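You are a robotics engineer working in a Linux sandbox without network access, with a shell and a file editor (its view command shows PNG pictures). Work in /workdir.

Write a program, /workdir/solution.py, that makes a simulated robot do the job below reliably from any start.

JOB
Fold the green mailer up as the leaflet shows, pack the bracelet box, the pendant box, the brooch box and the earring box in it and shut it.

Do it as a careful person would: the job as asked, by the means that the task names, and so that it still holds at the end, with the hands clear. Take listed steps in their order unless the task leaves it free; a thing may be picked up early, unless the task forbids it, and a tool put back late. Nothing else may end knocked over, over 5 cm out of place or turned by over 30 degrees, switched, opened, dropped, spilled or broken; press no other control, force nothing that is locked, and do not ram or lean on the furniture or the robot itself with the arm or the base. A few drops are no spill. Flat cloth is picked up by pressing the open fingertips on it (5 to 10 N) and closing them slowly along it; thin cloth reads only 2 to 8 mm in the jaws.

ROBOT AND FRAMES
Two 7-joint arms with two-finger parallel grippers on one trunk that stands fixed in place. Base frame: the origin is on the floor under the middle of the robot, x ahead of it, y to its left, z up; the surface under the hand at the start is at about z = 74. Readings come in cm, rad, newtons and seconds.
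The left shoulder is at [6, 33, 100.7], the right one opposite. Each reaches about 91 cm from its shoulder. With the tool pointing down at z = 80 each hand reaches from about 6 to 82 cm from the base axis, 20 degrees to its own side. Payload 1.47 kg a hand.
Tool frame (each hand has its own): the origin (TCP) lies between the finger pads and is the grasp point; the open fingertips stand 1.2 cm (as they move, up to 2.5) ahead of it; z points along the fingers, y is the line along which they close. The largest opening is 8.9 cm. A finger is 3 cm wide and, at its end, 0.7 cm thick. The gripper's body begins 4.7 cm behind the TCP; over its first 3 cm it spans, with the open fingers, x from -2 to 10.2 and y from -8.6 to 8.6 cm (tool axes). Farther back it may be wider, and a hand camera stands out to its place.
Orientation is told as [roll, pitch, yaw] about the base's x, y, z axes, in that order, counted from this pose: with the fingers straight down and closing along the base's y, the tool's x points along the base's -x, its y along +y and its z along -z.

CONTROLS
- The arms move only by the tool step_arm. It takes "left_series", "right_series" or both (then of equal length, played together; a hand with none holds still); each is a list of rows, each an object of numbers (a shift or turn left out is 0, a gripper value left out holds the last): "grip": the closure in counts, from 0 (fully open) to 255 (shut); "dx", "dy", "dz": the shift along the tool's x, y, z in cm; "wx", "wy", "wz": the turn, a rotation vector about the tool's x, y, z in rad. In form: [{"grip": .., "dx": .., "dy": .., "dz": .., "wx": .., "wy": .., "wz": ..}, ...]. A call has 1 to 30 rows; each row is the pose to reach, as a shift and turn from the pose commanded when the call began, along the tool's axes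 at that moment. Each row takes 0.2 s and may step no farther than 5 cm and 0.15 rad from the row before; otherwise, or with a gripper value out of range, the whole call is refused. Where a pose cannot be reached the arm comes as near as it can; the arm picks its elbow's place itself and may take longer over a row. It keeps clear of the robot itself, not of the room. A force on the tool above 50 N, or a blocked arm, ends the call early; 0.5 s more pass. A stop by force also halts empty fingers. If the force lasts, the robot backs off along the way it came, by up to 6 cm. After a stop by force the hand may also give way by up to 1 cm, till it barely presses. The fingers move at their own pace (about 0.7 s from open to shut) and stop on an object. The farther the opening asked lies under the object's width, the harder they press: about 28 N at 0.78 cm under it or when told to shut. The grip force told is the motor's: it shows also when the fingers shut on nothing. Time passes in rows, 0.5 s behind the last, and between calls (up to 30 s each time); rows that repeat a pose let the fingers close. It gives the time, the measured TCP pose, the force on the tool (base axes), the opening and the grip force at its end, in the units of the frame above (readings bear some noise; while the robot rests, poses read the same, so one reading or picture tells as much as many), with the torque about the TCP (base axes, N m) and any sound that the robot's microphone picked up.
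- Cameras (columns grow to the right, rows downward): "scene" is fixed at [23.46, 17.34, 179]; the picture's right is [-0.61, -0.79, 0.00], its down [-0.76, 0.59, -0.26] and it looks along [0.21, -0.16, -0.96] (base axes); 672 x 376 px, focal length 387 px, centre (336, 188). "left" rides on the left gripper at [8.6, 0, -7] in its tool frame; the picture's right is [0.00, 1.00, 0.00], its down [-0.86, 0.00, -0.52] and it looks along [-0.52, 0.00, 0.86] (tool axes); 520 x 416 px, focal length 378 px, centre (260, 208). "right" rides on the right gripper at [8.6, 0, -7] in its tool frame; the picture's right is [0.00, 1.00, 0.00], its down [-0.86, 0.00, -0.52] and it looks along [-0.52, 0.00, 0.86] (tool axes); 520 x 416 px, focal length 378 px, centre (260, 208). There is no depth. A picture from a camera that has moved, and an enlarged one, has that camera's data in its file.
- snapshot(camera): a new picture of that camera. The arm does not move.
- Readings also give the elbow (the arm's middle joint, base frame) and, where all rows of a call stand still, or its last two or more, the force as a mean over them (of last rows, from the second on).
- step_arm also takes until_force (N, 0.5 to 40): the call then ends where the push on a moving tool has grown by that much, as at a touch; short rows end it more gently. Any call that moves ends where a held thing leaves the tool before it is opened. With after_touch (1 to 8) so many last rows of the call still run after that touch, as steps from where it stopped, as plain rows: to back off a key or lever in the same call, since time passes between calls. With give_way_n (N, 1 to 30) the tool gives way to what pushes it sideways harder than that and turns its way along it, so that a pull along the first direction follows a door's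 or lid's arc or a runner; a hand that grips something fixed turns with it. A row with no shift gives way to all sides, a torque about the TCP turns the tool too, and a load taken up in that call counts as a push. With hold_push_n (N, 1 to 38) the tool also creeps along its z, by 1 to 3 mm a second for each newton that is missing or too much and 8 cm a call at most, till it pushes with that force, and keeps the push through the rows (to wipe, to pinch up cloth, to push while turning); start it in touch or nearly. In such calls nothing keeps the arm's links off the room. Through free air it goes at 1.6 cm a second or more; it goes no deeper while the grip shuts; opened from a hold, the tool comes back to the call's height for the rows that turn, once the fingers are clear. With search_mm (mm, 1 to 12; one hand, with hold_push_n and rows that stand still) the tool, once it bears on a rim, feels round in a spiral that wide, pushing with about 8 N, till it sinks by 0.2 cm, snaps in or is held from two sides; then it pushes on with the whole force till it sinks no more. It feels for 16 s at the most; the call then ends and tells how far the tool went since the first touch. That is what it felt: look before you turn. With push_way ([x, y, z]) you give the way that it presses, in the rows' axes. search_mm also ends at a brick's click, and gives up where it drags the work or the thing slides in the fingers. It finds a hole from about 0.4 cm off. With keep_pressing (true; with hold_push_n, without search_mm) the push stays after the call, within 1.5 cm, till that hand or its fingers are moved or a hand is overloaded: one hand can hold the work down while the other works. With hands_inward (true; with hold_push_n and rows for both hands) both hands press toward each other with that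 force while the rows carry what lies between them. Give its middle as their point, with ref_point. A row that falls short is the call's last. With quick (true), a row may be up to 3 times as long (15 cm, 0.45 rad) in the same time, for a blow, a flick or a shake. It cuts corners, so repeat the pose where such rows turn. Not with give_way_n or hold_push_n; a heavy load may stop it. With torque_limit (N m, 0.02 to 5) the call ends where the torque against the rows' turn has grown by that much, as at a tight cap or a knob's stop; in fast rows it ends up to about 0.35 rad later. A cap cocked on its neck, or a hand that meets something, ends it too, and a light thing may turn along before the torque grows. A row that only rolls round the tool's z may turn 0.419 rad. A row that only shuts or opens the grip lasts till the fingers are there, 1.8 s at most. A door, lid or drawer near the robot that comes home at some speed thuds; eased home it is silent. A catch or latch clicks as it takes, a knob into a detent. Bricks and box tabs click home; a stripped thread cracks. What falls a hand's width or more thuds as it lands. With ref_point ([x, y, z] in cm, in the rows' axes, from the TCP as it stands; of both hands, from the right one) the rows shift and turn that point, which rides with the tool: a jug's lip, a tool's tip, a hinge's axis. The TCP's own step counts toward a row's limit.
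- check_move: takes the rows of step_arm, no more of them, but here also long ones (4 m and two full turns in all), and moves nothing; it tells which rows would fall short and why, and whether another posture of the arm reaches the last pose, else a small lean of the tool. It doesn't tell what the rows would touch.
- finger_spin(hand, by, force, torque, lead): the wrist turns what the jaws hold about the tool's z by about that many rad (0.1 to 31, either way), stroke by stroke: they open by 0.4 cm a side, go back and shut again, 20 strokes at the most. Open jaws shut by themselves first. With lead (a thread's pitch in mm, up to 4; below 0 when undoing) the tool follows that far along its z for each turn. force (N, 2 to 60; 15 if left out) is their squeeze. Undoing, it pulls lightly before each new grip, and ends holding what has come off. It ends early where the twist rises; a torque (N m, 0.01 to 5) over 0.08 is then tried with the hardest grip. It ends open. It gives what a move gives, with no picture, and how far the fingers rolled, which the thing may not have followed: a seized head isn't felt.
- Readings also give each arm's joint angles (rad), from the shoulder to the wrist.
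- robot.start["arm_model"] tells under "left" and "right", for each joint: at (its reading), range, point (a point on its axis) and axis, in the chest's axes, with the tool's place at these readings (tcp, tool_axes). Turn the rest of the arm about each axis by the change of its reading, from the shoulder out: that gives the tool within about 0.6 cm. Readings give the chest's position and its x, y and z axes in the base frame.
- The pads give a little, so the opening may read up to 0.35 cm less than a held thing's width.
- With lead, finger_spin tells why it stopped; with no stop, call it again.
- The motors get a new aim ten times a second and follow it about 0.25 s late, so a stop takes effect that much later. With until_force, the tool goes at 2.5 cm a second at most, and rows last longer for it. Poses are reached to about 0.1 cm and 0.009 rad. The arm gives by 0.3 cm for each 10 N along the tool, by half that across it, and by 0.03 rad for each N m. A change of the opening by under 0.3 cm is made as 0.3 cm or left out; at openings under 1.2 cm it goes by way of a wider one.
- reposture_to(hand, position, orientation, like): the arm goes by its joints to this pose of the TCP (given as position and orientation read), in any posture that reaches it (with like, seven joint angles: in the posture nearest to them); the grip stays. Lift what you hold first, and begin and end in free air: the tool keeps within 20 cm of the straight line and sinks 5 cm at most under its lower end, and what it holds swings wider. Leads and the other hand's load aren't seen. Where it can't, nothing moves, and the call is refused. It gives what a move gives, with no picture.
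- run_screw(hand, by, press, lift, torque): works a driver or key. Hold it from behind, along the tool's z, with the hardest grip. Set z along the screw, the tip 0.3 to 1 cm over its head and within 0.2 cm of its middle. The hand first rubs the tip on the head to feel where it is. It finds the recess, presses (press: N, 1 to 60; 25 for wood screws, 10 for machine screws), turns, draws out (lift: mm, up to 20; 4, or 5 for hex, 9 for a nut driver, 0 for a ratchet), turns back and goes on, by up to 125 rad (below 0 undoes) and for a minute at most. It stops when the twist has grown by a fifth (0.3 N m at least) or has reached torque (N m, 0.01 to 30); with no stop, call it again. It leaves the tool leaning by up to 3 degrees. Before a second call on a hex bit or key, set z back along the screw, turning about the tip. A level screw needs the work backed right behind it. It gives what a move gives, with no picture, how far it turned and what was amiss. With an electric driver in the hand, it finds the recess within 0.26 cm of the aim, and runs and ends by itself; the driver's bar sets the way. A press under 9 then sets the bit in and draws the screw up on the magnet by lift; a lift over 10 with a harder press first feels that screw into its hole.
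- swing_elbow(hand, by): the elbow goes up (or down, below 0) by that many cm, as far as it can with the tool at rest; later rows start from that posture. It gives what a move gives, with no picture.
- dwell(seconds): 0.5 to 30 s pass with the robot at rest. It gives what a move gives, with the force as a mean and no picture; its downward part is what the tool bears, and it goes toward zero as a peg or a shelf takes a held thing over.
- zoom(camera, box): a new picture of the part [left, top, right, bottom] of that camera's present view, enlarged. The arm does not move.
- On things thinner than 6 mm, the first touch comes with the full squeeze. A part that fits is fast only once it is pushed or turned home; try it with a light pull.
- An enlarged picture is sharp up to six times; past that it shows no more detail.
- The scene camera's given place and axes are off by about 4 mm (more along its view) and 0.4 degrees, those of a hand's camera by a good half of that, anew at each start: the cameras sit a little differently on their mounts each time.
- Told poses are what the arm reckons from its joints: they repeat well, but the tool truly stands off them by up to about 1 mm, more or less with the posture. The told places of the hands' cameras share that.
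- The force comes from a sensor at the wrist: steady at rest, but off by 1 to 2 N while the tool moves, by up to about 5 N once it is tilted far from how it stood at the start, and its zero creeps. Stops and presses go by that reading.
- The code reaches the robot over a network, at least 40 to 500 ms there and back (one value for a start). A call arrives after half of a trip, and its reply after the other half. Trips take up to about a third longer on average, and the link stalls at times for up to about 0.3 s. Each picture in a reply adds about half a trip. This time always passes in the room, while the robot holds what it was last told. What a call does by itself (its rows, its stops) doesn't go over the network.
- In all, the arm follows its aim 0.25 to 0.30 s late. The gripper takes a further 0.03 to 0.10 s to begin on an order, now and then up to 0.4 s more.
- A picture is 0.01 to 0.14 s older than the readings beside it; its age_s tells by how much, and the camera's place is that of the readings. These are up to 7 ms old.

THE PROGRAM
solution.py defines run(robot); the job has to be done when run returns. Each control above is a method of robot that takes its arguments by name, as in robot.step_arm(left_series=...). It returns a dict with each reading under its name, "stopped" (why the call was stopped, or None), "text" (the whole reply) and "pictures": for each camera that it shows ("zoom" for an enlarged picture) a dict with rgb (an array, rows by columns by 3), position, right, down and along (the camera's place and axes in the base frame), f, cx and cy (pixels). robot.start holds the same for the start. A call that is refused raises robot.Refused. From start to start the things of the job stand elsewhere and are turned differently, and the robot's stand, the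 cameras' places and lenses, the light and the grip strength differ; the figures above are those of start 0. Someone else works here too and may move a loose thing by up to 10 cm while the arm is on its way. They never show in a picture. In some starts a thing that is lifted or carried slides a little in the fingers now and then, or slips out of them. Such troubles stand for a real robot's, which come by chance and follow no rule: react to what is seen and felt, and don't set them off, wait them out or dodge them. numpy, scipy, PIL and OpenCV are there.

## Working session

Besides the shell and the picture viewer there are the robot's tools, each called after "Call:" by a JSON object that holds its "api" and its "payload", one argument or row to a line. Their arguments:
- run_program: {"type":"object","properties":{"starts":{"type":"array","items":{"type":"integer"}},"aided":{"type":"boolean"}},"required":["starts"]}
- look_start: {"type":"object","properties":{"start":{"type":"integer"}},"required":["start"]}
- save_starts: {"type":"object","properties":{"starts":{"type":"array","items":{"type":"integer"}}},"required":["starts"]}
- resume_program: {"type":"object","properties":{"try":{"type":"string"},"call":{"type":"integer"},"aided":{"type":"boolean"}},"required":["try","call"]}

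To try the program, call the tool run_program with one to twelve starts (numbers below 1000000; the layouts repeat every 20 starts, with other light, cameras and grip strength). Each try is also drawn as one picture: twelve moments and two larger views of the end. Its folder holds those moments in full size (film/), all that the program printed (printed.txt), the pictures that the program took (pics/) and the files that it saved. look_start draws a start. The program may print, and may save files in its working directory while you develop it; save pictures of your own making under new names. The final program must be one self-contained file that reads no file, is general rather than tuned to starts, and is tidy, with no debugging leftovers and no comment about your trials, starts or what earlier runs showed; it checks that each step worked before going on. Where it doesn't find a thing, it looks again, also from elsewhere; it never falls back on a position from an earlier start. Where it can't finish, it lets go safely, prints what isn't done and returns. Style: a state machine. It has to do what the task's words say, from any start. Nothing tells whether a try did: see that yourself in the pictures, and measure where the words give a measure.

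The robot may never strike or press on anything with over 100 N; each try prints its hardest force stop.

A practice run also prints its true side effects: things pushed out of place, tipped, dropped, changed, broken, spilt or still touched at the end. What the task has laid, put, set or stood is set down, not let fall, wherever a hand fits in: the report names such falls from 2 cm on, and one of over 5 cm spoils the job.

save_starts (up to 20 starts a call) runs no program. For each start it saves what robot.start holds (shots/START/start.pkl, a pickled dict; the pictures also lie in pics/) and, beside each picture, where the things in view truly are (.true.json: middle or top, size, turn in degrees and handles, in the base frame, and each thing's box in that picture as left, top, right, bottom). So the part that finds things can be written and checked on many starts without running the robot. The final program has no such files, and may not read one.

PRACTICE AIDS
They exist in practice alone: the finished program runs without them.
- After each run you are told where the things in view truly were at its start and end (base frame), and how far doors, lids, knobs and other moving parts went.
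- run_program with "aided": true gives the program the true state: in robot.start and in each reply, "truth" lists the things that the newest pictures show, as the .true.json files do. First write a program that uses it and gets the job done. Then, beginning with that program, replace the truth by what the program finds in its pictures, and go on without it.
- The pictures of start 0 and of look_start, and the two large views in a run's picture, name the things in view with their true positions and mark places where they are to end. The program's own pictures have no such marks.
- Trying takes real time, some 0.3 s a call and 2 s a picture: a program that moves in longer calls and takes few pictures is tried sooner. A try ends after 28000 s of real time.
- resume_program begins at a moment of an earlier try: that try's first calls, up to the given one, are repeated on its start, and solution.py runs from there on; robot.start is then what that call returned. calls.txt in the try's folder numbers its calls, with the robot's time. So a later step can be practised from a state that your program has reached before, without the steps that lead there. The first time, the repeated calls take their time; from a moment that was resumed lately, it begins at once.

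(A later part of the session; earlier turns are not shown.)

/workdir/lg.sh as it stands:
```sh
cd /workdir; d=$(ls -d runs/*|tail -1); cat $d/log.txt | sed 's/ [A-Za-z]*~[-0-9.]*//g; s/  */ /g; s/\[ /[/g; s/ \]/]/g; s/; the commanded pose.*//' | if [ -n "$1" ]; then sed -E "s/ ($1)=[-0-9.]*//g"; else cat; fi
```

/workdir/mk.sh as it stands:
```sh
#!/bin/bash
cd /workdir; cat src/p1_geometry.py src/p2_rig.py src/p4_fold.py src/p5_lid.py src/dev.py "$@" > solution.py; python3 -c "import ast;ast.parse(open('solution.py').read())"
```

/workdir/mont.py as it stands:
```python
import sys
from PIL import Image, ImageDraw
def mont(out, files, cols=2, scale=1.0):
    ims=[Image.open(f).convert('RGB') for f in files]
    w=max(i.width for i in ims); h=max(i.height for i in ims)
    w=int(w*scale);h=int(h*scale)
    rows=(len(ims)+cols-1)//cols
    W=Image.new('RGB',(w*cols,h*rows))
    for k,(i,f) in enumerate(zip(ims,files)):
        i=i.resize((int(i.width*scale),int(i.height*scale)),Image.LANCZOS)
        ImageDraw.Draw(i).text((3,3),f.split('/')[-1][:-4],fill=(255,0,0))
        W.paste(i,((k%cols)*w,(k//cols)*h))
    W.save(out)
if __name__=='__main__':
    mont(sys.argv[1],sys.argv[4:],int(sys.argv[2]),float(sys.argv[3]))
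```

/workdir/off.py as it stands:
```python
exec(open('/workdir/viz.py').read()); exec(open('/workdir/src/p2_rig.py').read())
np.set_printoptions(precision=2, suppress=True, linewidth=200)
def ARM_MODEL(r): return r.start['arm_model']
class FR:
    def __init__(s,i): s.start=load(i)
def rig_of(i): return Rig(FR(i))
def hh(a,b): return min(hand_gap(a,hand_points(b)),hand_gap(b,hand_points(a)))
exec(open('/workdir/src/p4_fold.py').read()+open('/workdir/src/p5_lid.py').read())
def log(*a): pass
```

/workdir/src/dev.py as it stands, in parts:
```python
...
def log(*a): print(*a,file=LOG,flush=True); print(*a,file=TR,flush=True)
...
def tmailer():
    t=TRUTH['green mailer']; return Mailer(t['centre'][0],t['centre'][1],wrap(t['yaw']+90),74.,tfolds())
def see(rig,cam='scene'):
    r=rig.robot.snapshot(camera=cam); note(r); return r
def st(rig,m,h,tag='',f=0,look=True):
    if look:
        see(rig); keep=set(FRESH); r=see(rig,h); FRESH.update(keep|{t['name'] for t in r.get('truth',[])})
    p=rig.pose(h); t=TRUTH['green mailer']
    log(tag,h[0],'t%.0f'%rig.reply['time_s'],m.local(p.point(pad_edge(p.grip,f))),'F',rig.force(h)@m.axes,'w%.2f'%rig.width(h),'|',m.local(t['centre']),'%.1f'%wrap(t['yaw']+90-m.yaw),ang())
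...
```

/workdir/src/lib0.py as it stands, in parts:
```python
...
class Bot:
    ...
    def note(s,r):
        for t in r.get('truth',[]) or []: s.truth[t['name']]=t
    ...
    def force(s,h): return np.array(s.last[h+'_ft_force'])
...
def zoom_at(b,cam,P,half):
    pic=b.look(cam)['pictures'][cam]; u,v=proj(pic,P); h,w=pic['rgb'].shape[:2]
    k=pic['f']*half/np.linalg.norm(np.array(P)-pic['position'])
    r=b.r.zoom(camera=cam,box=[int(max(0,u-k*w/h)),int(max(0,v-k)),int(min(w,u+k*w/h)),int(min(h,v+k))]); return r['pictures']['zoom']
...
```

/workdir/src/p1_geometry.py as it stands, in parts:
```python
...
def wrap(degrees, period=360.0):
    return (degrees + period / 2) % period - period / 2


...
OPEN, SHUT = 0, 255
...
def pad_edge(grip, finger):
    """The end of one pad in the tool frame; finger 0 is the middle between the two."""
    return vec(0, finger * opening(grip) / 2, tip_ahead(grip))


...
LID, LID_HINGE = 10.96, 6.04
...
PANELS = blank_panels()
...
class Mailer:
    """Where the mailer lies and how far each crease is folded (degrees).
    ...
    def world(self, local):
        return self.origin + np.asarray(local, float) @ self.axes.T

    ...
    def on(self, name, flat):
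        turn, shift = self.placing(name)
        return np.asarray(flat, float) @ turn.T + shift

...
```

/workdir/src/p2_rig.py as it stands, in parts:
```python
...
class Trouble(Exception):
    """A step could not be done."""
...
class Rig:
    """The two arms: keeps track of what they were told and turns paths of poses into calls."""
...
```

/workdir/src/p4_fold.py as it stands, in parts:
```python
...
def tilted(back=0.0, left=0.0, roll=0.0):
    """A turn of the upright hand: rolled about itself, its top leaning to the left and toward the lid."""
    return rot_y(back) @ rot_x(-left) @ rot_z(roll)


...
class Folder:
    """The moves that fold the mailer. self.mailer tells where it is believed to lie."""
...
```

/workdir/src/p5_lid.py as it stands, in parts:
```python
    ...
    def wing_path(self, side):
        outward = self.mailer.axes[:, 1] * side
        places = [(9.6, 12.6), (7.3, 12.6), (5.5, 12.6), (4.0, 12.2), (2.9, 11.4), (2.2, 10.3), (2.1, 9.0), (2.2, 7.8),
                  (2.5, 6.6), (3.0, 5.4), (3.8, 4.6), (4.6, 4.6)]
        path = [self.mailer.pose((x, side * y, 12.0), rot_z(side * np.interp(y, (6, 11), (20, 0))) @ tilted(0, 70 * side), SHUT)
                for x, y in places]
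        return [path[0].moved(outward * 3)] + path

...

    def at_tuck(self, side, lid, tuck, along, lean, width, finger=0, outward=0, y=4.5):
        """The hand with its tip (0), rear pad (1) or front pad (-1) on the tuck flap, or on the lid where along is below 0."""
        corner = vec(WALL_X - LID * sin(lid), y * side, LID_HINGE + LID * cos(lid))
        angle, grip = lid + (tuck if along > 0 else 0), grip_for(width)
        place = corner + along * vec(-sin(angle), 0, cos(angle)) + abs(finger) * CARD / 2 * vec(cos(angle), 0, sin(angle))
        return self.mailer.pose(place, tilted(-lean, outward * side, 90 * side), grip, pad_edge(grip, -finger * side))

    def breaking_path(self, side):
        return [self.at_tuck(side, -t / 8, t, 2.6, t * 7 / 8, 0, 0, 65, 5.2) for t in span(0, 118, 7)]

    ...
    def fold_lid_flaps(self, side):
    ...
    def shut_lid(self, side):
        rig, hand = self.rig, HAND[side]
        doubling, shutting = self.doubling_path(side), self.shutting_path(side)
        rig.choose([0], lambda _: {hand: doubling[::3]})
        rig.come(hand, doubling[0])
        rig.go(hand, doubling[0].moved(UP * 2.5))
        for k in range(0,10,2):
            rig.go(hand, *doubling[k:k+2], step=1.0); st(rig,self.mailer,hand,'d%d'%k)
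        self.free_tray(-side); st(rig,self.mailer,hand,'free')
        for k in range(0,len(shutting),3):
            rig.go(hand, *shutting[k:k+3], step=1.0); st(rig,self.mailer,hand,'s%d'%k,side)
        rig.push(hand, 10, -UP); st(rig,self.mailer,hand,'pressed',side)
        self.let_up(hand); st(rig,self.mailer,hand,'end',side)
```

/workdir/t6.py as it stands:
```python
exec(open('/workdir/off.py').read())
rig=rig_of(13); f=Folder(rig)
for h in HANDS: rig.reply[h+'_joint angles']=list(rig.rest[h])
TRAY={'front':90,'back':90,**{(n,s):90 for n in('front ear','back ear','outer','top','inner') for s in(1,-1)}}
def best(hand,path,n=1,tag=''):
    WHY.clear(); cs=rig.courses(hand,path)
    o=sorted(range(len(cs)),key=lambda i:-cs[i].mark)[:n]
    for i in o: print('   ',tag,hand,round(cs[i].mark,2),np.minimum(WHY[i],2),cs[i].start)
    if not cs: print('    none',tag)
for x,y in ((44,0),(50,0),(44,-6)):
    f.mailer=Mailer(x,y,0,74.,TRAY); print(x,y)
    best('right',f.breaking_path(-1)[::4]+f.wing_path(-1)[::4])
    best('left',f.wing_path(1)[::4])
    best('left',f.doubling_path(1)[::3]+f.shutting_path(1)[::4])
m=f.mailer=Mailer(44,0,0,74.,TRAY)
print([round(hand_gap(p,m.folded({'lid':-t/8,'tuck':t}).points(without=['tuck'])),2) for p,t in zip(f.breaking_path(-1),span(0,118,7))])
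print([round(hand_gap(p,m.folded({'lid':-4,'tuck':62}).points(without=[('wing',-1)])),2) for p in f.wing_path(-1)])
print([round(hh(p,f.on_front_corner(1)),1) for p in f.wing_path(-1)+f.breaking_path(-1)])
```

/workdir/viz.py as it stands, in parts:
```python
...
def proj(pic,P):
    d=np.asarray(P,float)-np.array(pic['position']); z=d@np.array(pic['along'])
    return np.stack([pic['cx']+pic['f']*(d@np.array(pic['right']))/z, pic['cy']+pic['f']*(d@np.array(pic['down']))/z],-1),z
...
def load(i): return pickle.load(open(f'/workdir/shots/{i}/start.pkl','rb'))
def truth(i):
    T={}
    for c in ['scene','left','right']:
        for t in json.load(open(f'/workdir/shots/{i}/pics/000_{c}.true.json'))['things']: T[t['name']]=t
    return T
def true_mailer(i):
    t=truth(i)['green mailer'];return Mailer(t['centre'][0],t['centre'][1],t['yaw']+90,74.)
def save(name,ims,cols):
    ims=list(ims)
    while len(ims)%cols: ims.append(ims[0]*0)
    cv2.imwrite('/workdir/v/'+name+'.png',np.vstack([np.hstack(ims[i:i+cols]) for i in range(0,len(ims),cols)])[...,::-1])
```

```bash
cd /workdir && python3 - <<'E'
s=open('src/p5_lid.py').read()
s=s.replace("tilted(0, 70 * side), SHUT)","tilted(0, 70 * side, 180), SHUT)")
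s=s.replace("def at_tuck(self, side, lid, tuck, along, lean, width, finger=0, outward=0, y=4.5):","def at_tuck(self, side, lid, tuck, along, lean, width, finger=0, outward=0, y=4.5, roll=1):")
s=s.replace("outward * side, 90 * side), grip","outward * side, 90 * side * roll), grip")
s=s.replace("0, 0, 65, 5.2) for","0, 0, 65, 5.2, -1) for")
open('src/p5_lid.py','w').write(s)
E
sed -i 's/round(hand_gap(p,m.folded({.lid.:-t/float(round(hand_gap(p,m.folded({"lid":-t/; s/without=\[.tuck.\])),2)/without=["tuck"])),2))/' t6.py; python3 t6.py | sed 's/np.float64//g'
```

```text
44 0
     right 0.96 [2.  2.  2.  2.  1.2 1.3 2.  1.3 2. ] [0.07 0.02 0.07 2.21 1.29 1.21 1.  ]
     left 0.41 [2.  0.5 2.  2.  1.2 1.2 2.  1.1 2. ] [-0.26  0.18  0.11  2.05  1.19  1.46 -0.66]
     left 0.96 [2.  2.  2.  2.  1.2 1.  2.  2.  1.6] [ 0.25  0.38  0.33  1.42  0.02  1.58 -0.99]
50 0
     right 0.96 [2.  2.  2.  2.  1.2 1.3 2.  1.6 2. ] [-0.01  0.2   0.13  1.99  1.24  1.22  1.04]
     left 0.4 [2.  0.5 2.  2.  1.2 1.3 2.  1.5 2. ] [-0.28  0.36  0.16  1.82  1.16  1.44 -0.59]
     left 0.94 [2.  2.  2.  2.  1.2 1.  2.  2.  1.8] [ 0.1   0.68  0.65  1.05 -0.23  1.73 -0.91]
44 -6
     right 0.96 [2.  2.  2.  2.  1.2 1.4 2.  1.1 2. ] [-0.11  0.01  0.08  2.21  1.2   1.33  0.96]
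     left 0.96 [2.  2.  2.  2.  1.2 1.2 2.  1.2 2. ] [-0.1   0.16  0.09  2.08  1.28  1.35 -0.64]
     left 0.95 [2.  2.  2.  2.  1.2 1.2 2.  2.  1.1] [ 0.37  0.51  0.34  1.23 -0.    1.63 -0.89]
[1.18, 1.18, 1.18, 1.18, 1.18, 1.18, 1.18, 1.18, 1.18, 1.18, 1.18, 1.18, 1.18, 1.18, 1.18, 1.18, 1.04, 0.7]
[4.0, 4.0, (3.57), (3.57), (3.21), (2.86), (2.67), (2.4), (2.35), (2.1), (1.58), (0.54), (-0.0)]
[4.0, 4.0, 4.0, 4.0, 4.0, 4.0, 4.0, 4.0, 4.0, 4.0, 4.0, 4.0, 4.0, 4.0, 4.0, 4.0, 4.0, 4.0, 4.0, 4.0, 4.0, 4.0, 4.0, 4.0, 4.0, 4.0, 4.0, 4.0, 4.0, 4.0, 4.0]
```

```bash
cd /workdir && cat > src/e9.py <<'E'
def run(robot):
    note(robot.start); rig=Rig(robot); f=Folder(rig); TRACE.append(f); see(rig); m=f.mailer=tmailer()
    try:
        f.fold_lid_flaps(-1); st(rig,f.mailer,'left','end')
    except Trouble as t: log('TROUBLE',t)
E
./mk.sh src/e9.py
```

```text
(no output)
```

Call:
{"api": "resume_program", "payload": {
  "try": "runs/054_start13",
  "call": 294,
  "aided": true
}}

```text
start 13: the program ran to its end; ended at 492 s after 86 calls; force stops 0; side effects: mailer right side is still touched; mailer right inner is still touched; picture: runs/058_start13/film.png
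truly, at the start (base frame, cm): green mailer middle [43.3, -3.0, 74.1], turned -85.0 degrees; bracelet box middle [55.6, 29.5, 74.8], turned 41.0 degrees; green mailer inside top [43.7, -3.0, 74.3], turned -85.0 degrees; pendant box middle [77.2, -25.9, 74.8], turned 49.0 degrees; brooch box middle [50.8, -37.5, 74.8], turned -171.0 degrees; earring box middle [34.5, 28.8, 74.8], turned -2.0 degrees; green mailer left inner wall middle [41.5, 16.2, 74.1], turned to 0.0 degrees (shut 90.0, open 0.0); green mailer left wall top middle [41.8, 13.0, 74.1], turned to 0.0 degrees (shut 90.0, open 0.0); green mailer right wall top middle [44.8, -19.0, 74.1], turned to 0.0 degrees (shut 90.0, open 0.0); green mailer right outer wall middle [44.5, -15.7, 74.1], turned to -0.0 degrees (shut 90.0, open 0.0); green mailer right inner wall middle [45.1, -22.2, 74.1], turned to 0.0 degrees (shut 90.0, open 0.0); green mailer left back ear middle [50.6, 9.7, 74.1], turned to 0.0 degrees (shut 90.0, open 0.0); green mailer right front ear middle [36.0, -15.7, 74.1], turned to -0.0 degrees (shut 90.0, open 0.0); green mailer left outer wall middle [42.1, 9.7, 74.1], turned to -0.0 degrees (shut 90.0, open 0.0); green mailer right back ear middle [52.9, -14.1, 74.1], turned to 0.0 degrees (shut 90.0, open 0.0); green mailer left lid wing middle [59.3, 9.4, 74.1], turned to 0.0 degrees (shut 90.0, open 0.0)
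truly, at the end (base frame, cm): green mailer middle [44.2, -0.2, 74.2], turned -90.0 degrees; bracelet box middle [55.6, 29.5, 74.8], turned 41.0 degrees; green mailer inside top [44.6, -0.2, 74.3], turned -90.0 degrees; pendant box middle [77.2, -25.9, 74.8], turned 49.0 degrees; brooch box middle [50.8, -37.5, 74.8], turned -171.0 degrees; earring box middle [34.5, 28.8, 74.8], turned -2.0 degrees; green mailer right front ear middle [41.0, -9.7, 77.0], turned to 89.5 degrees (shut 90.0, open 0.0); green mailer right wall top middle [44.2, -9.7, 80.0], turned to 92.5 degrees (shut 90.0, open 0.0); green mailer right outer wall middle [44.2, -10.0, 77.1], turned to 89.7 degrees (shut 90.0, open 0.0); green mailer right inner wall middle [44.2, -9.4, 77.1], turned to 88.0 degrees (shut 90.0, open 0.0); green mailer right lid wing middle [48.0, -9.0, 85.7], turned to 86.5 degrees (shut 90.0, open 0.0); green mailer front wall middle [38.5, -0.2, 77.1], turned to 90.2 degrees (shut 90.0, open 0.0); green mailer back wall middle [49.9, -0.2, 77.1], turned to 89.1 degrees (shut 90.0, open 0.0); green mailer lid middle [50.1, -0.2, 85.5], turned to -1.3 degrees (shut 90.0, open 0.0); green mailer tuck flap middle [48.2, -0.2, 92.4], turned to 58.6 degrees (shut 90.0, open 0.0); green mailer left inner wall middle [44.2, 8.9, 77.2], turned to 92.4 degrees (shut 90.0, open 0.0)
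truly, parts that move: green mailer left inner wall turns from 90 (shut) to 0 (open) degrees: 0 at the start, 0 to 93 on the way, 92.4 at the end; green mailer left wall top turns from 90 (shut) to 0 (open) degrees: 0 at the start, 0 to 87.6 on the way, 86.9 at the end; green mailer right wall top turns from 90 (shut) to 0 (open) degrees: 0 at the start, 0 to 92.5 on the way, 92.5 at the end; green mailer right outer wall turns from 90 (shut) to 0 (open) degrees: -0 at the start, -0 to 90.4 on the way, 89.7 at the end; green mailer right inner wall turns from 90 (shut) to 0 (open) degrees: 0 at the start, 0 to 88 on the way, 88 at the end; green mailer left back ear turns from 90 (shut) to 0 (open) degrees: 0 at the start, 0 to 89.5 on the way, 89.5 at the end; green mailer right front ear turns from 90 (shut) to 0 (open) degrees: -0 at the start, -0 to 89.9 on the way, 89.5 at the end; green mailer left outer wall turns from 90 (shut) to 0 (open) degrees: -0 at the start, -0 to 90.4 on the way, 89.5 at the end
```

```bash
cd /workdir && ./lg.sh '[LR][fb]e|[LR][oti]|fr'; tail -3 $(ls -d runs/*|tail -1)/calls.txt
```

```text
 option 0 1.15
clamp l t417 [-2.76 9.5 3.08] F [0.2 0.8 -0.8] w0.96 | [0. 0. 0.2] 0.0 ba=90.7
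gripped r t426 [5.66 -5.19 19.56] F [-1. 0. -0.5] w0.29 | [0. 0. 0.2] 0.0 ba=90.6
b1 r t429 [4.96 -5.18 18.48] F [-3. 0.3 3.3] w0.32 | [0.2 0. 0.2] 0.0 ba=88.2 li=-3.3 tu=59.2
b2 r t431 [5.92 -5.2 16.17] F [-2.8 1. 4.9] w0.29 | [0.2 0. 0.2] 1.0 li=-8.5 tu=115.1
let go r t435 [5.07 -5.2 18.39] F [-0.8 0.2 0.1] w2.69 | [0.1 0. 0.2] 0.0 ba=88.9 tu=58.9
away r t436 [1.21 -15.15 21.11] F [-0.9 0. 0.4] w2.69 | [0.1 0. 0.2] 0.0 ba=89.0 tu=58.9
w4 r t441 [5.56 -12.68 11.98] F [0.7 -0.1 0.2] w0.00 | [-0.1 -0.1 0.2] -1.0 ba=91.3 li=4.9 Rw=9.9
w7 r t443 [2.19 -10.41 11.95] F [0.8 -1.4 0.1] w0.00 | [-0.1 -0.1 0.3] -1.0 ba=91.3 li=7.3 Rw=66.8
w11 r t445 [3.01 -5.51 11.94] F [-2. -1.8 0.4] w0.00 | [0.3 0.2 0.3] 1.0 li=-2.1 tu=58.8 Rw=143.2
w12 r t446 [3.75 -4.63 11.97] F [-2.3 -1.5 0.3] w0.00 | [0.3 0.2 0.3] 1.0 li=-3.8 tu=58.7 Rw=158.1
w13 r t447 [4.58 -4.6 11.93] F [-2.7 -0.2 -0.2] w0.00 | [0.3 0. 0.3] 1.0 li=-5.6 tu=58.7 Rw=167.3
out r t450 [2.19 -17.34 12.01] F [-1.2 -0.1 0.4] w0.00 | [0.1 0. 0.2] 0.0 ba=89.0 Rw=86.6
 option 0 0.62
clamp r t471 [-2.71 -9.54 3.16] F [-0.8 -0.4 0.1] w0.96 | [0.1 0. 0.2] 0.0 ba=89.2 tu=58.7 Rw=86.5
w4 l t479 [5.52 12.51 12.04] F [2.4 -0.4 1.2] w0.00 | [-0.1 0.1 0.2] 1.0 li=7.7 Lw=10.6 Rw=86.5
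w7 l t481 [2.18 10.33 12.11] F [3. 1.2 1.] w0.00 | [-0.1 0.1 0.4] 1.0 Lw=67.3 Rw=86.5
w11 l t484 [2.89 5.34 12.08] F [0.7 1.6 0.6] w0.00 | [0.3 -0.2 0.3] -1.0 li=-2.5 Lw=143.0 Rw=86.5
w12 l t485 [3.69 4.5 12.14] F [0.5 1.3 0.5] w0.00 | [0.3 -0.1 0.3] -1.0 ba=89.4 li=-3.7 tu=58.7 Lw=158.7 Rw=86.5
w13 l t486 [4.52 4.54 12.1] F [0.1 0. -0.2] w0.00 | [0.3 0. 0.2] -1.0 ba=88.3 li=-5.8 tu=58.7 Lw=165.8
out l t489 [2.16 17.23 12.02] F [0.8 -0.4 1.3] w0.00 | [0.1 0. 0.1] 0.0 ba=89.0 Lw=86.8 Rw=86.5
end l t492 [-6.11 31.22 26.54] F [-0.3 0.9 -0.3] w0.00 | [0.1 0. 0.2] 0.0 ba=89.1 tu=58.6 Rw=86.5
378 492.2 s reposture_to
379 492.3 s snapshot
380 492.4 s snapshot
```

```bash
cd /workdir && cat > src/e9.py <<'E'
def run(robot):
    note(robot.start); rig=Rig(robot); f=Folder(rig); TRACE.append(f); see(rig); m=f.mailer=tmailer()
    try:
        rig.aims['right'].grip=SHUT
        f.shut_lid(1); st(rig,f.mailer,'left','end')
    except Trouble as t: log('TROUBLE',t)
E
python3 - <<'E'
s=open('/workdir/src/p5_lid.py').read()
s=s.replace("st(rig,self.mailer,hand,'s%d'%k,side)\n","st(rig,self.mailer,hand,'s%d'%k,side)\n            if np.linalg.norm(rig.force(hand))>22: raise Trouble('jam')\n")
s=s.replace("pad_edge(grip, -finger * side))","pad_edge(grip, -finger * side * roll))")
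open('/workdir/src/p5_lid.py','w').write(s)
E
./mk.sh src/e9.py
```

```text
(no output)
```

Call:
{"api": "resume_program", "payload": {
  "try": "runs/058_start13",
  "call": 378,
  "aided": true
}}

```text
start 13: the program ran to its end; ended at 531 s after 60 calls; force stops 0; side effects: none; picture: runs/059_start13/film.png
truly, at the start (base frame, cm): green mailer middle [43.3, -3.0, 74.1], turned -85.0 degrees; bracelet box middle [55.6, 29.5, 74.8], turned 41.0 degrees; green mailer inside top [43.7, -3.0, 74.3], turned -85.0 degrees; pendant box middle [77.2, -25.9, 74.8], turned 49.0 degrees; brooch box middle [50.8, -37.5, 74.8], turned -171.0 degrees; earring box middle [34.5, 28.8, 74.8], turned -2.0 degrees; green mailer left inner wall middle [41.5, 16.2, 74.1], turned to 0.0 degrees (shut 90.0, open 0.0); green mailer left wall top middle [41.8, 13.0, 74.1], turned to 0.0 degrees (shut 90.0, open 0.0); green mailer right wall top middle [44.8, -19.0, 74.1], turned to 0.0 degrees (shut 90.0, open 0.0); green mailer right outer wall middle [44.5, -15.7, 74.1], turned to -0.0 degrees (shut 90.0, open 0.0); green mailer right inner wall middle [45.1, -22.2, 74.1], turned to 0.0 degrees (shut 90.0, open 0.0); green mailer left back ear middle [50.6, 9.7, 74.1], turned to 0.0 degrees (shut 90.0, open 0.0); green mailer right front ear middle [36.0, -15.7, 74.1], turned to -0.0 degrees (shut 90.0, open 0.0); green mailer left outer wall middle [42.1, 9.7, 74.1], turned to -0.0 degrees (shut 90.0, open 0.0); green mailer right back ear middle [52.9, -14.1, 74.1], turned to 0.0 degrees (shut 90.0, open 0.0); green mailer left lid wing middle [59.3, 9.4, 74.1], turned to 0.0 degrees (shut 90.0, open 0.0)
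truly, at the end (base frame, cm): bracelet box middle [55.6, 29.5, 74.8], turned 41.0 degrees; pendant box middle [77.2, -25.9, 74.8], turned 49.0 degrees; brooch box middle [50.8, -37.5, 74.8], turned -171.0 degrees; earring box middle [34.5, 28.8, 74.8], turned -2.0 degrees; green mailer right wall top middle [44.0, -9.6, 80.0], turned to 91.3 degrees (shut 90.0, open 0.0); green mailer left wall top middle [44.0, 9.4, 80.1], turned to 86.9 degrees (shut 90.0, open 0.0); ring box lid middle [41.5, -49.5, 74.8], turned -97.0 degrees; green mailer right outer wall middle [44.0, -10.0, 77.1], turned to 89.5 degrees (shut 90.0, open 0.0); green mailer left outer wall middle [44.0, 9.8, 77.1], turned to 89.5 degrees (shut 90.0, open 0.0); green mailer right lid wing middle [44.0, -8.8, 77.6], turned to 89.0 degrees (shut 90.0, open 0.0); green mailer right inner wall middle [44.0, -9.2, 77.1], turned to 88.0 degrees (shut 90.0, open 0.0); green mailer left inner wall middle [44.0, 9.0, 77.2], turned to 92.4 degrees (shut 90.0, open 0.0); gold box neck middle [58.0, -50.0, 75.7], turned -84.0 degrees; green mailer lid middle [44.0, -0.1, 79.8], turned to 91.1 degrees (shut 90.0, open 0.0); green mailer front wall middle [38.3, -0.1, 77.1], turned to 89.1 degrees (shut 90.0, open 0.0); green mailer back wall middle [49.6, -0.1, 77.1], turned to 91.3 degrees (shut 90.0, open 0.0)
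truly, parts that move: green mailer left inner wall turns from 90 (shut) to 0 (open) degrees: 0 at the start, 0 to 93 on the way, 92.4 at the end; green mailer left wall top turns from 90 (shut) to 0 (open) degrees: 0 at the start, 0 to 87.6 on the way, 86.9 at the end; green mailer right wall top turns from 90 (shut) to 0 (open) degrees: 0 at the start, 0 to 92.5 on the way, 91.3 at the end; green mailer right outer wall turns from 90 (shut) to 0 (open) degrees: -0 at the start, -0 to 90.4 on the way, 89.5 at the end; green mailer right inner wall turns from 90 (shut) to 0 (open) degrees: 0 at the start, 0 to 88 on the way, 88 at the end; green mailer left back ear turns from 90 (shut) to 0 (open) degrees: 0 at the start, 0 to 0 on the way, 0 at the end; green mailer right front ear turns from 90 (shut) to 0 (open) degrees: -0 at the start, -0 to -0 on the way, -0 at the end; green mailer left outer wall turns from 90 (shut) to 0 (open) degrees: -0 at the start, -0 to 90.4 on the way, 89.5 at the end
```

```bash
cd /workdir && ./lg.sh '[LR][fb]e|[LR][oti]|fr'; tail -3 $(ls -d runs/*|tail -1)/calls.txt
```

```text
 option 0 1.15
d0 l t499 [4.92 4.59 18.75] F [-0.9 0.7 0.7] w5.12 | [0. 0. 0.2] 0.0 ba=89.3 tu=58.8 Lw=86.8 Rw=86.5
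d2 l t500 [4.4 4.6 17.4] F [-1. 0.4 1.5] w5.12 | [0. 0. 0.2] 0.0 ba=89.4 li=1.8 tu=74.7 Lw=86.8 Rw=86.5
d4 l t502 [4.38 4.62 16.04] F [-2. 0.8 3.2] w4.86 | [0. 0. 0.2] 0.0 ba=89.4 tu=96.2 Lw=86.8 Rw=86.5
d6 l t503 [4.41 4.61 14.83] F [-2.3 1.3 4.4] w3.55 | [0. 0. 0.2] 0.0 ba=89.4 tu=119.7 Lw=86.8 Rw=86.5
d8 l t504 [4.39 4.63 14.49] F [-1.5 1.1 5.3] w2.59 | [0. 0. 0.1] 0.0 ba=89.4 li=1.8 tu=132.6 Lw=86.8 Rw=86.5
free l t512 [4.36 4.63 14.45] F [-1.4 0.7 4.] w2.56 | [0. 0. 0.2] 0.0 ba=89.5 li=2.1 tu=134.2 Lw=86.8 Rw=86.5
s0 l t513 [1.78 4.55 14.29] F [-0.2 0.9 2.7] w2.56 | [-0.1 0. 0.1] 0.0 ba=91.1 li=7.8 tu=134.6 Lw=86.8 Rw=86.5
s3 l t514 [-0.16 4.57 13.22] F [1.2 0. 2.3] w2.56 | [-0.3 0. 0.1] 0.0 li=20.1 tu=135.4 Lw=86.8 Rw=86.5
s6 l t516 [-1.79 4.55 11.48] F [0.5 0.7 3.2] w2.59 | [-0.3 0. 0.1] 0.0 li=35.4 tu=135.7 Lw=86.7 Rw=86.5
s9 l t517 [-2.95 4.6 9.3] F [0.7 0.2 0.9] w2.59 | [-0.2 0. 0.1] 0.0 li=52.3 tu=135.3 Lw=88.0 Rw=88.0
s12 l t519 [-3.41 4.68 7.07] F [1.7 1.2 -0.1] w2.59 | [0.1 0.2 0.2] 0.0 li=67.8 tu=132.9 Lw=88.4 Rw=88.4
s15 l t521 [-6.19 4.6 8.01] F [0.1 1. 2.7] w4.42 | [0. 0.1 0.1] 0.0 ba=91.3 li=66.7 tu=104.3 Lw=88.4 Rw=88.4
s18 l t522 [-7.98 4.6 7.27] F [0.9 0.4 1.4] w5.73 | [0. 0.1 0.1] 0.0 ba=91.3 li=74.8 tu=101.4 Lw=88.4 Rw=88.6
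s21 l t524 [-8.23 4.59 5.73] F [-0.1 -0.1 3.1] w5.73 | [0. 0.1 0.1] 0.0 ba=91.3 li=85.9 tu=93.5 Lw=88.8 Rw=88.8
pressed l t526 [-8.03 4.57 4.87] F [1.2 2.6 8.9] w5.82 | [0. 0.1 0.1] 0.0 ba=91.3 li=91.2 tu=88.4 Lw=89.0 Rw=89.0
end l t531 [-6.14 28.42 26.86] F [-0.1 0.8 -0.1] w5.70 | [0. 0.1 0.1] 0.0 ba=91.3 li=91.1 tu=88.4 Lw=89.0 Rw=89.0
end l t531 [-6.14 31.27 26.87] F [-0.1 0.8 -0.1] w5.70 | [0. 0.1 0.1] 0.0 ba=91.3 li=91.1 tu=88.4 Lw=89.0 Rw=89.0
436 530.8 s snapshot
437 530.9 s snapshot
438 531.0 s snapshot
```

```bash
cd /workdir
cp -r src src_v1; python3 -c "
from PIL import Image
im=Image.open('runs/059_start13/film.png'); im.crop((0,600,1280,1000)).save('v/a.png')"
```

```text
(no output)
```

View /workdir/v/a.png

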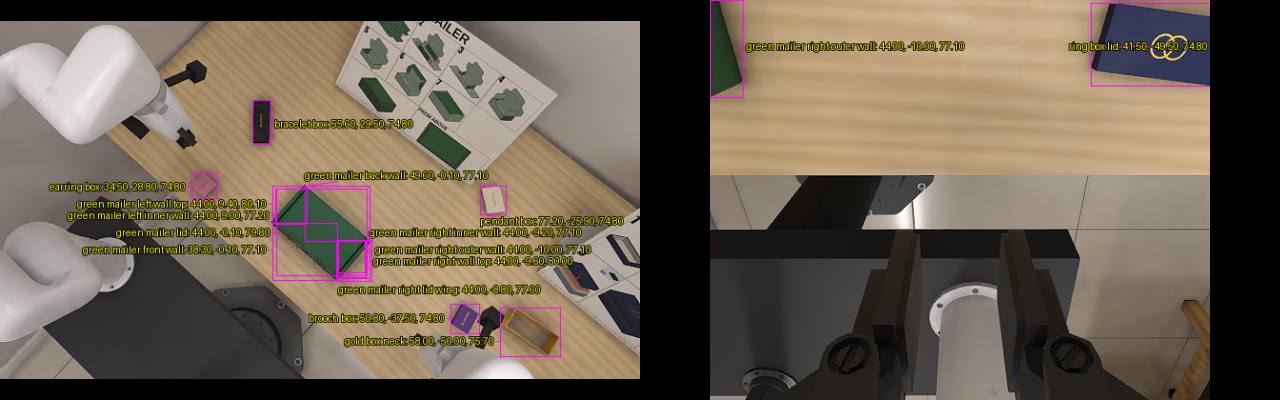

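```bash
cd /workdir && python3 mont.py v/b.png 4 0.6 $(for i in $(seq 0 19); do echo shots/$i/pics/000_scene.png; done)
```

```text
(no output)
```

View /workdir/v/b.png

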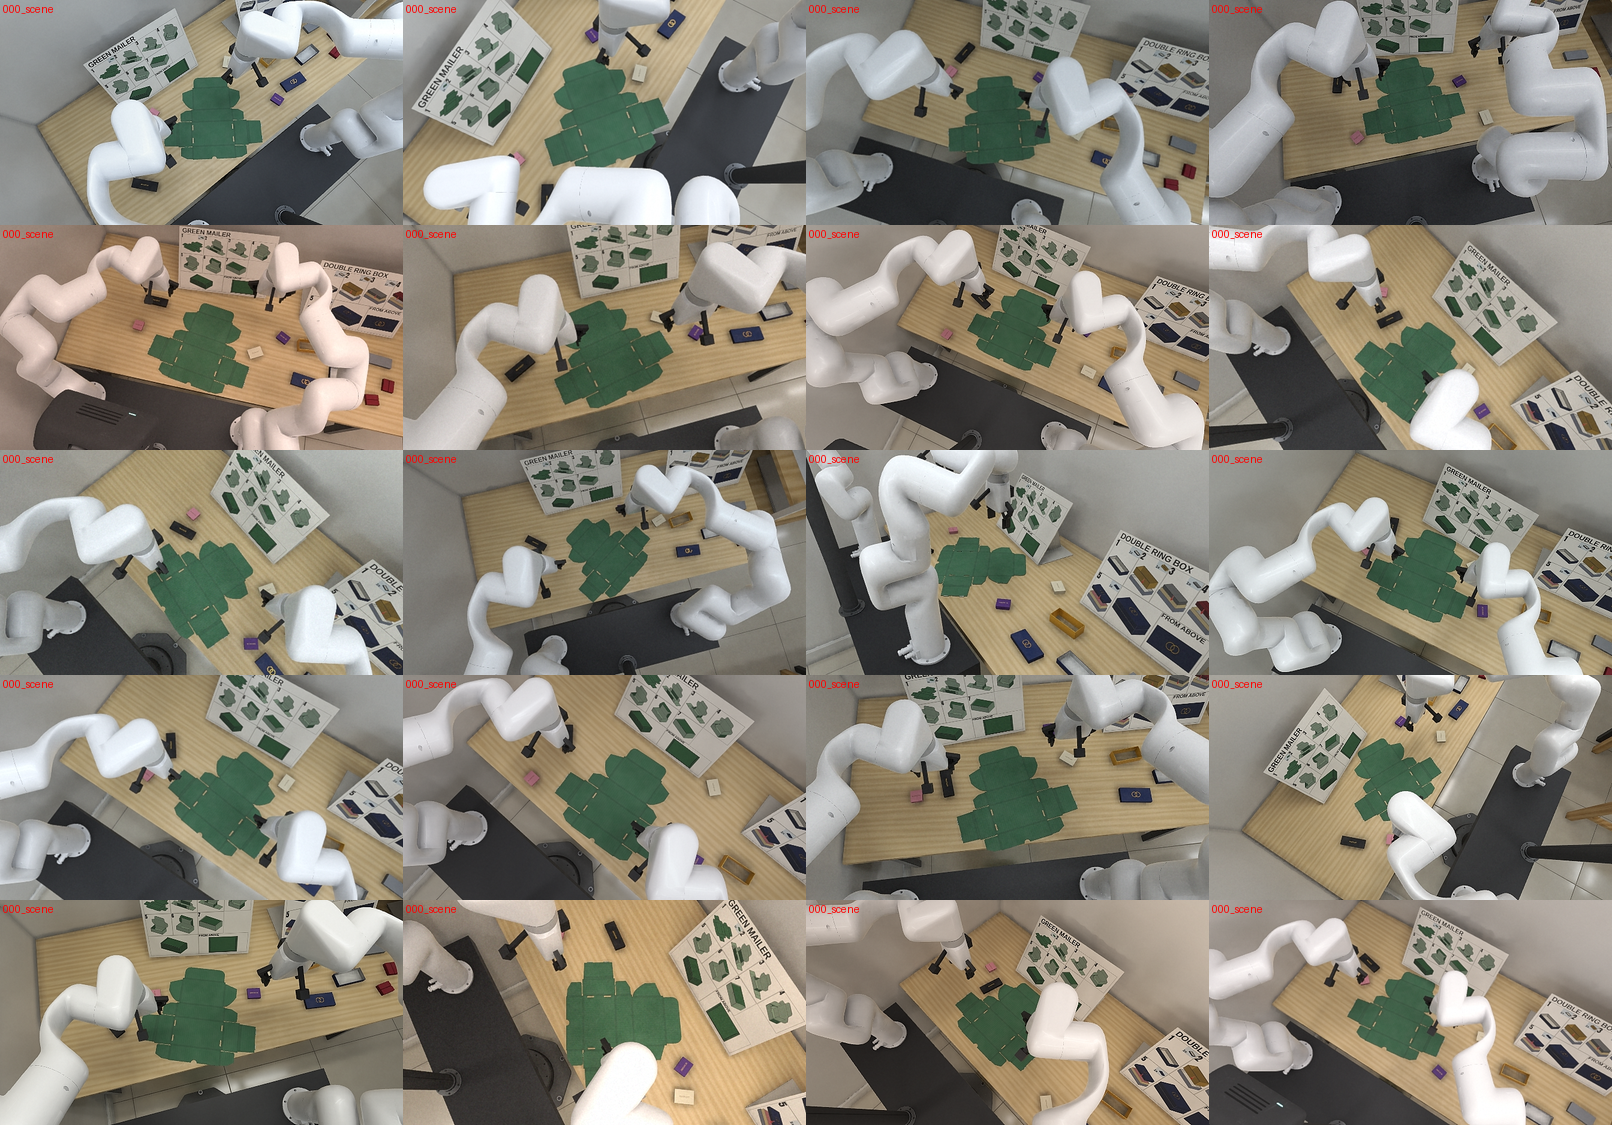

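```bash
cd /workdir && cat > t7.py <<'E'
exec(open('/workdir/viz.py').read())
names=set()
ims=[]
for i in range(20):
    T=truth(i); m=true_mailer(i); s=load(i)
    row='%2d m(%4.1f,%5.1f,%4.0f)'%(i,*m.origin[:2],wrap(m.yaw))
    for n in ('bracelet box','earring box','pendant box','brooch box'):
        t=T.get(n); row+=' %s'%n[:3]+('(%3.0f,%3.0f,%4.0f)'%(*t['centre'][:2],t['yaw']) if t else ' '*14)
    print(row); names|={n for n in T if 'mailer' not in n}
    p=s['pictures']['scene']
    X,Y=np.meshgrid(np.arange(100,10,-.33),np.arange(60,-66,-.33),indexing='ij')
    uv,z=proj(p,np.stack([X,Y,X*0+74],-1)); im=cv2.remap(p['rgb'],uv[...,0].astype('f4')-.5,uv[...,1].astype('f4')-.5,cv2.INTER_LINEAR)
    for x in (30,44,72): cv2.line(im,(0,int((100-x)/.33)),(8,int((100-x)/.33)),(255,0,0),1)
    g=Mailer(44,0,0,74.)
    for n,pp in PANELS.items():
        P=g.world(g.on(n,[(x,y,0) for x,y in pp[3]])); cv2.polylines(im,[np.stack([(60-P[:,1])/.33,(100-P[:,0])/.33],-1).astype('i4')],True,(255,255,0),1)
    cv2.putText(im,str(i),(4,14),0,.5,(255,0,0)); ims.append(im)
print(names); print(truth(0).get('bracelet box')); print({k:v for k,v in s['pictures']['scene'].items() if k!='rgb'})
save('a',ims,4)
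E
python3 t7.py
```

```text
 0 m(35.7,  1.6, -36) bra( 36, 39,-138) ear( 60, 18,-160) pen( 59,-26, 133) bro( 30,-32,-165)
 1 m(36.1,  9.5, -38) bra( 41, 40, 122) ear( 58, 35,  77) pen( 37,-15, -74) bro( 60,-20, -24)
 2 m(34.1,-12.5,  22) bra( 67, 15, 159) ear( 56, 18, -19) pen( 45,-45, 163) bro( 65,-23,-111)
 3 m(35.1, -8.5,   2) bra( 57, 23, 169) ear( 29, 17, -61) pen( 27,-39,   5) bro( 46,-32, 108)
 4 m(31.3, -7.6,  -8) bra( 55, 18, -92) ear( 42, 22,  85) pen( 40,-32, -60) bro( 50,-43,-119)
 5 m(42.2, -2.5,  12) bra( 50, 31, -60) ear( 63, 21,-123) pen( 57,-24,  57) bro( 47,-36, 129)
 6 m(39.0,  2.3,  -2) bra( 52, 25,-113) ear( 29, 33, 171) pen( 39,-37,  85) bro( 58,-30, -21)
 7 m(37.6,-14.8,  13) bra( 50, 10, 168) ear( 56, 22, -45) pen( 61,-28,-170) bro( 55,-43, 172)
 8 m(44.8,  7.7, -11) bra( 62, 28, -75) ear( 71, 30, -90) pen( 68,-14, -26) bro( 48,-23, 135)
 9 m(39.4, -6.5,  34) bra( 60, 30,-131) ear( 38, 36, -93) pen( 56,-34, -71) bro( 66,-18,  83)
10 m(36.4,  3.4, -36) bra( 26, 23, 114) ear( 46, 31,  71) pen( 59,-34,-117) bro( 36,-30, -42)
11 m(42.0,  9.4,   2) bra( 62, 32,  14) ear( 48, 37, 158) pen( 61, -9,-130) bro( 44,-20,  22)
12 m(45.5, -8.3,  -7) bra( 59, 23,  36) ear( 43, 24,  81) pen( 71,-25, 175) bro( 54,-40,  24)
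13 m(43.3, -3.0,   5) bra( 56, 30,  41) ear( 34, 29,  -2) pen( 77,-26,  49) bro( 51,-38,-171)
14 m(34.7, -9.2,  11) bra( 49, 16,-173) ear( 45, 28, -87) pen( 54,-32,  49) bro( 69,-27,-177)
15 m(56.6,  4.3, -26) bra( 61, 37,-160) ear( 47, 27, 114) pen( 52,-30, 123) bro( 74,-27,  83)
16 m(40.7, -4.4, -21) bra( 52, 27,  28) ear( 60,  8, 173) pen( 58,-38, -83) bro( 51,-30,-102)
17 m(43.1, -6.3, -27) bra( 64, 19,  83) ear( 46, 30,-133) pen( 55,-41, -35) bro( 60,-33,  23)
18 m(40.9,  2.6,   0) bra( 55, 20, 167) ear( 63, 28,-103) pen( 34,-36,-130) bro( 65,-30, 153)
19 m(39.5,  4.3,   7) bra( 60, 33,-104) ear( 51, 29,  45) pen( 56,-32, 105) bro( 32,-23,-102)
{'ring box lid', 'earring box', 'gold box neck', 'bracelet box', 'brooch box', 'pendant box'}
{'name': 'bracelet box', 'centre': [36.1, 38.7, 74.8], 'size': [11.0, 4.0, 1.7], 'yaw': -138.0, 'tilt': 0, 'foot_top_z': [74.0, 75.7]}
{'position': array([  5.76, -24.32, 207.24]), 'right': array([ 0.5343, -0.8453,  0.    ]), 'down': array([-0.789 , -0.4987, -0.3588]), 'along': array([ 0.3033,  0.1917, -0.9334]), 'f': 516.5, 'cx': 336.0, 'cy': 188.0, 'age_s': 0.036}
```

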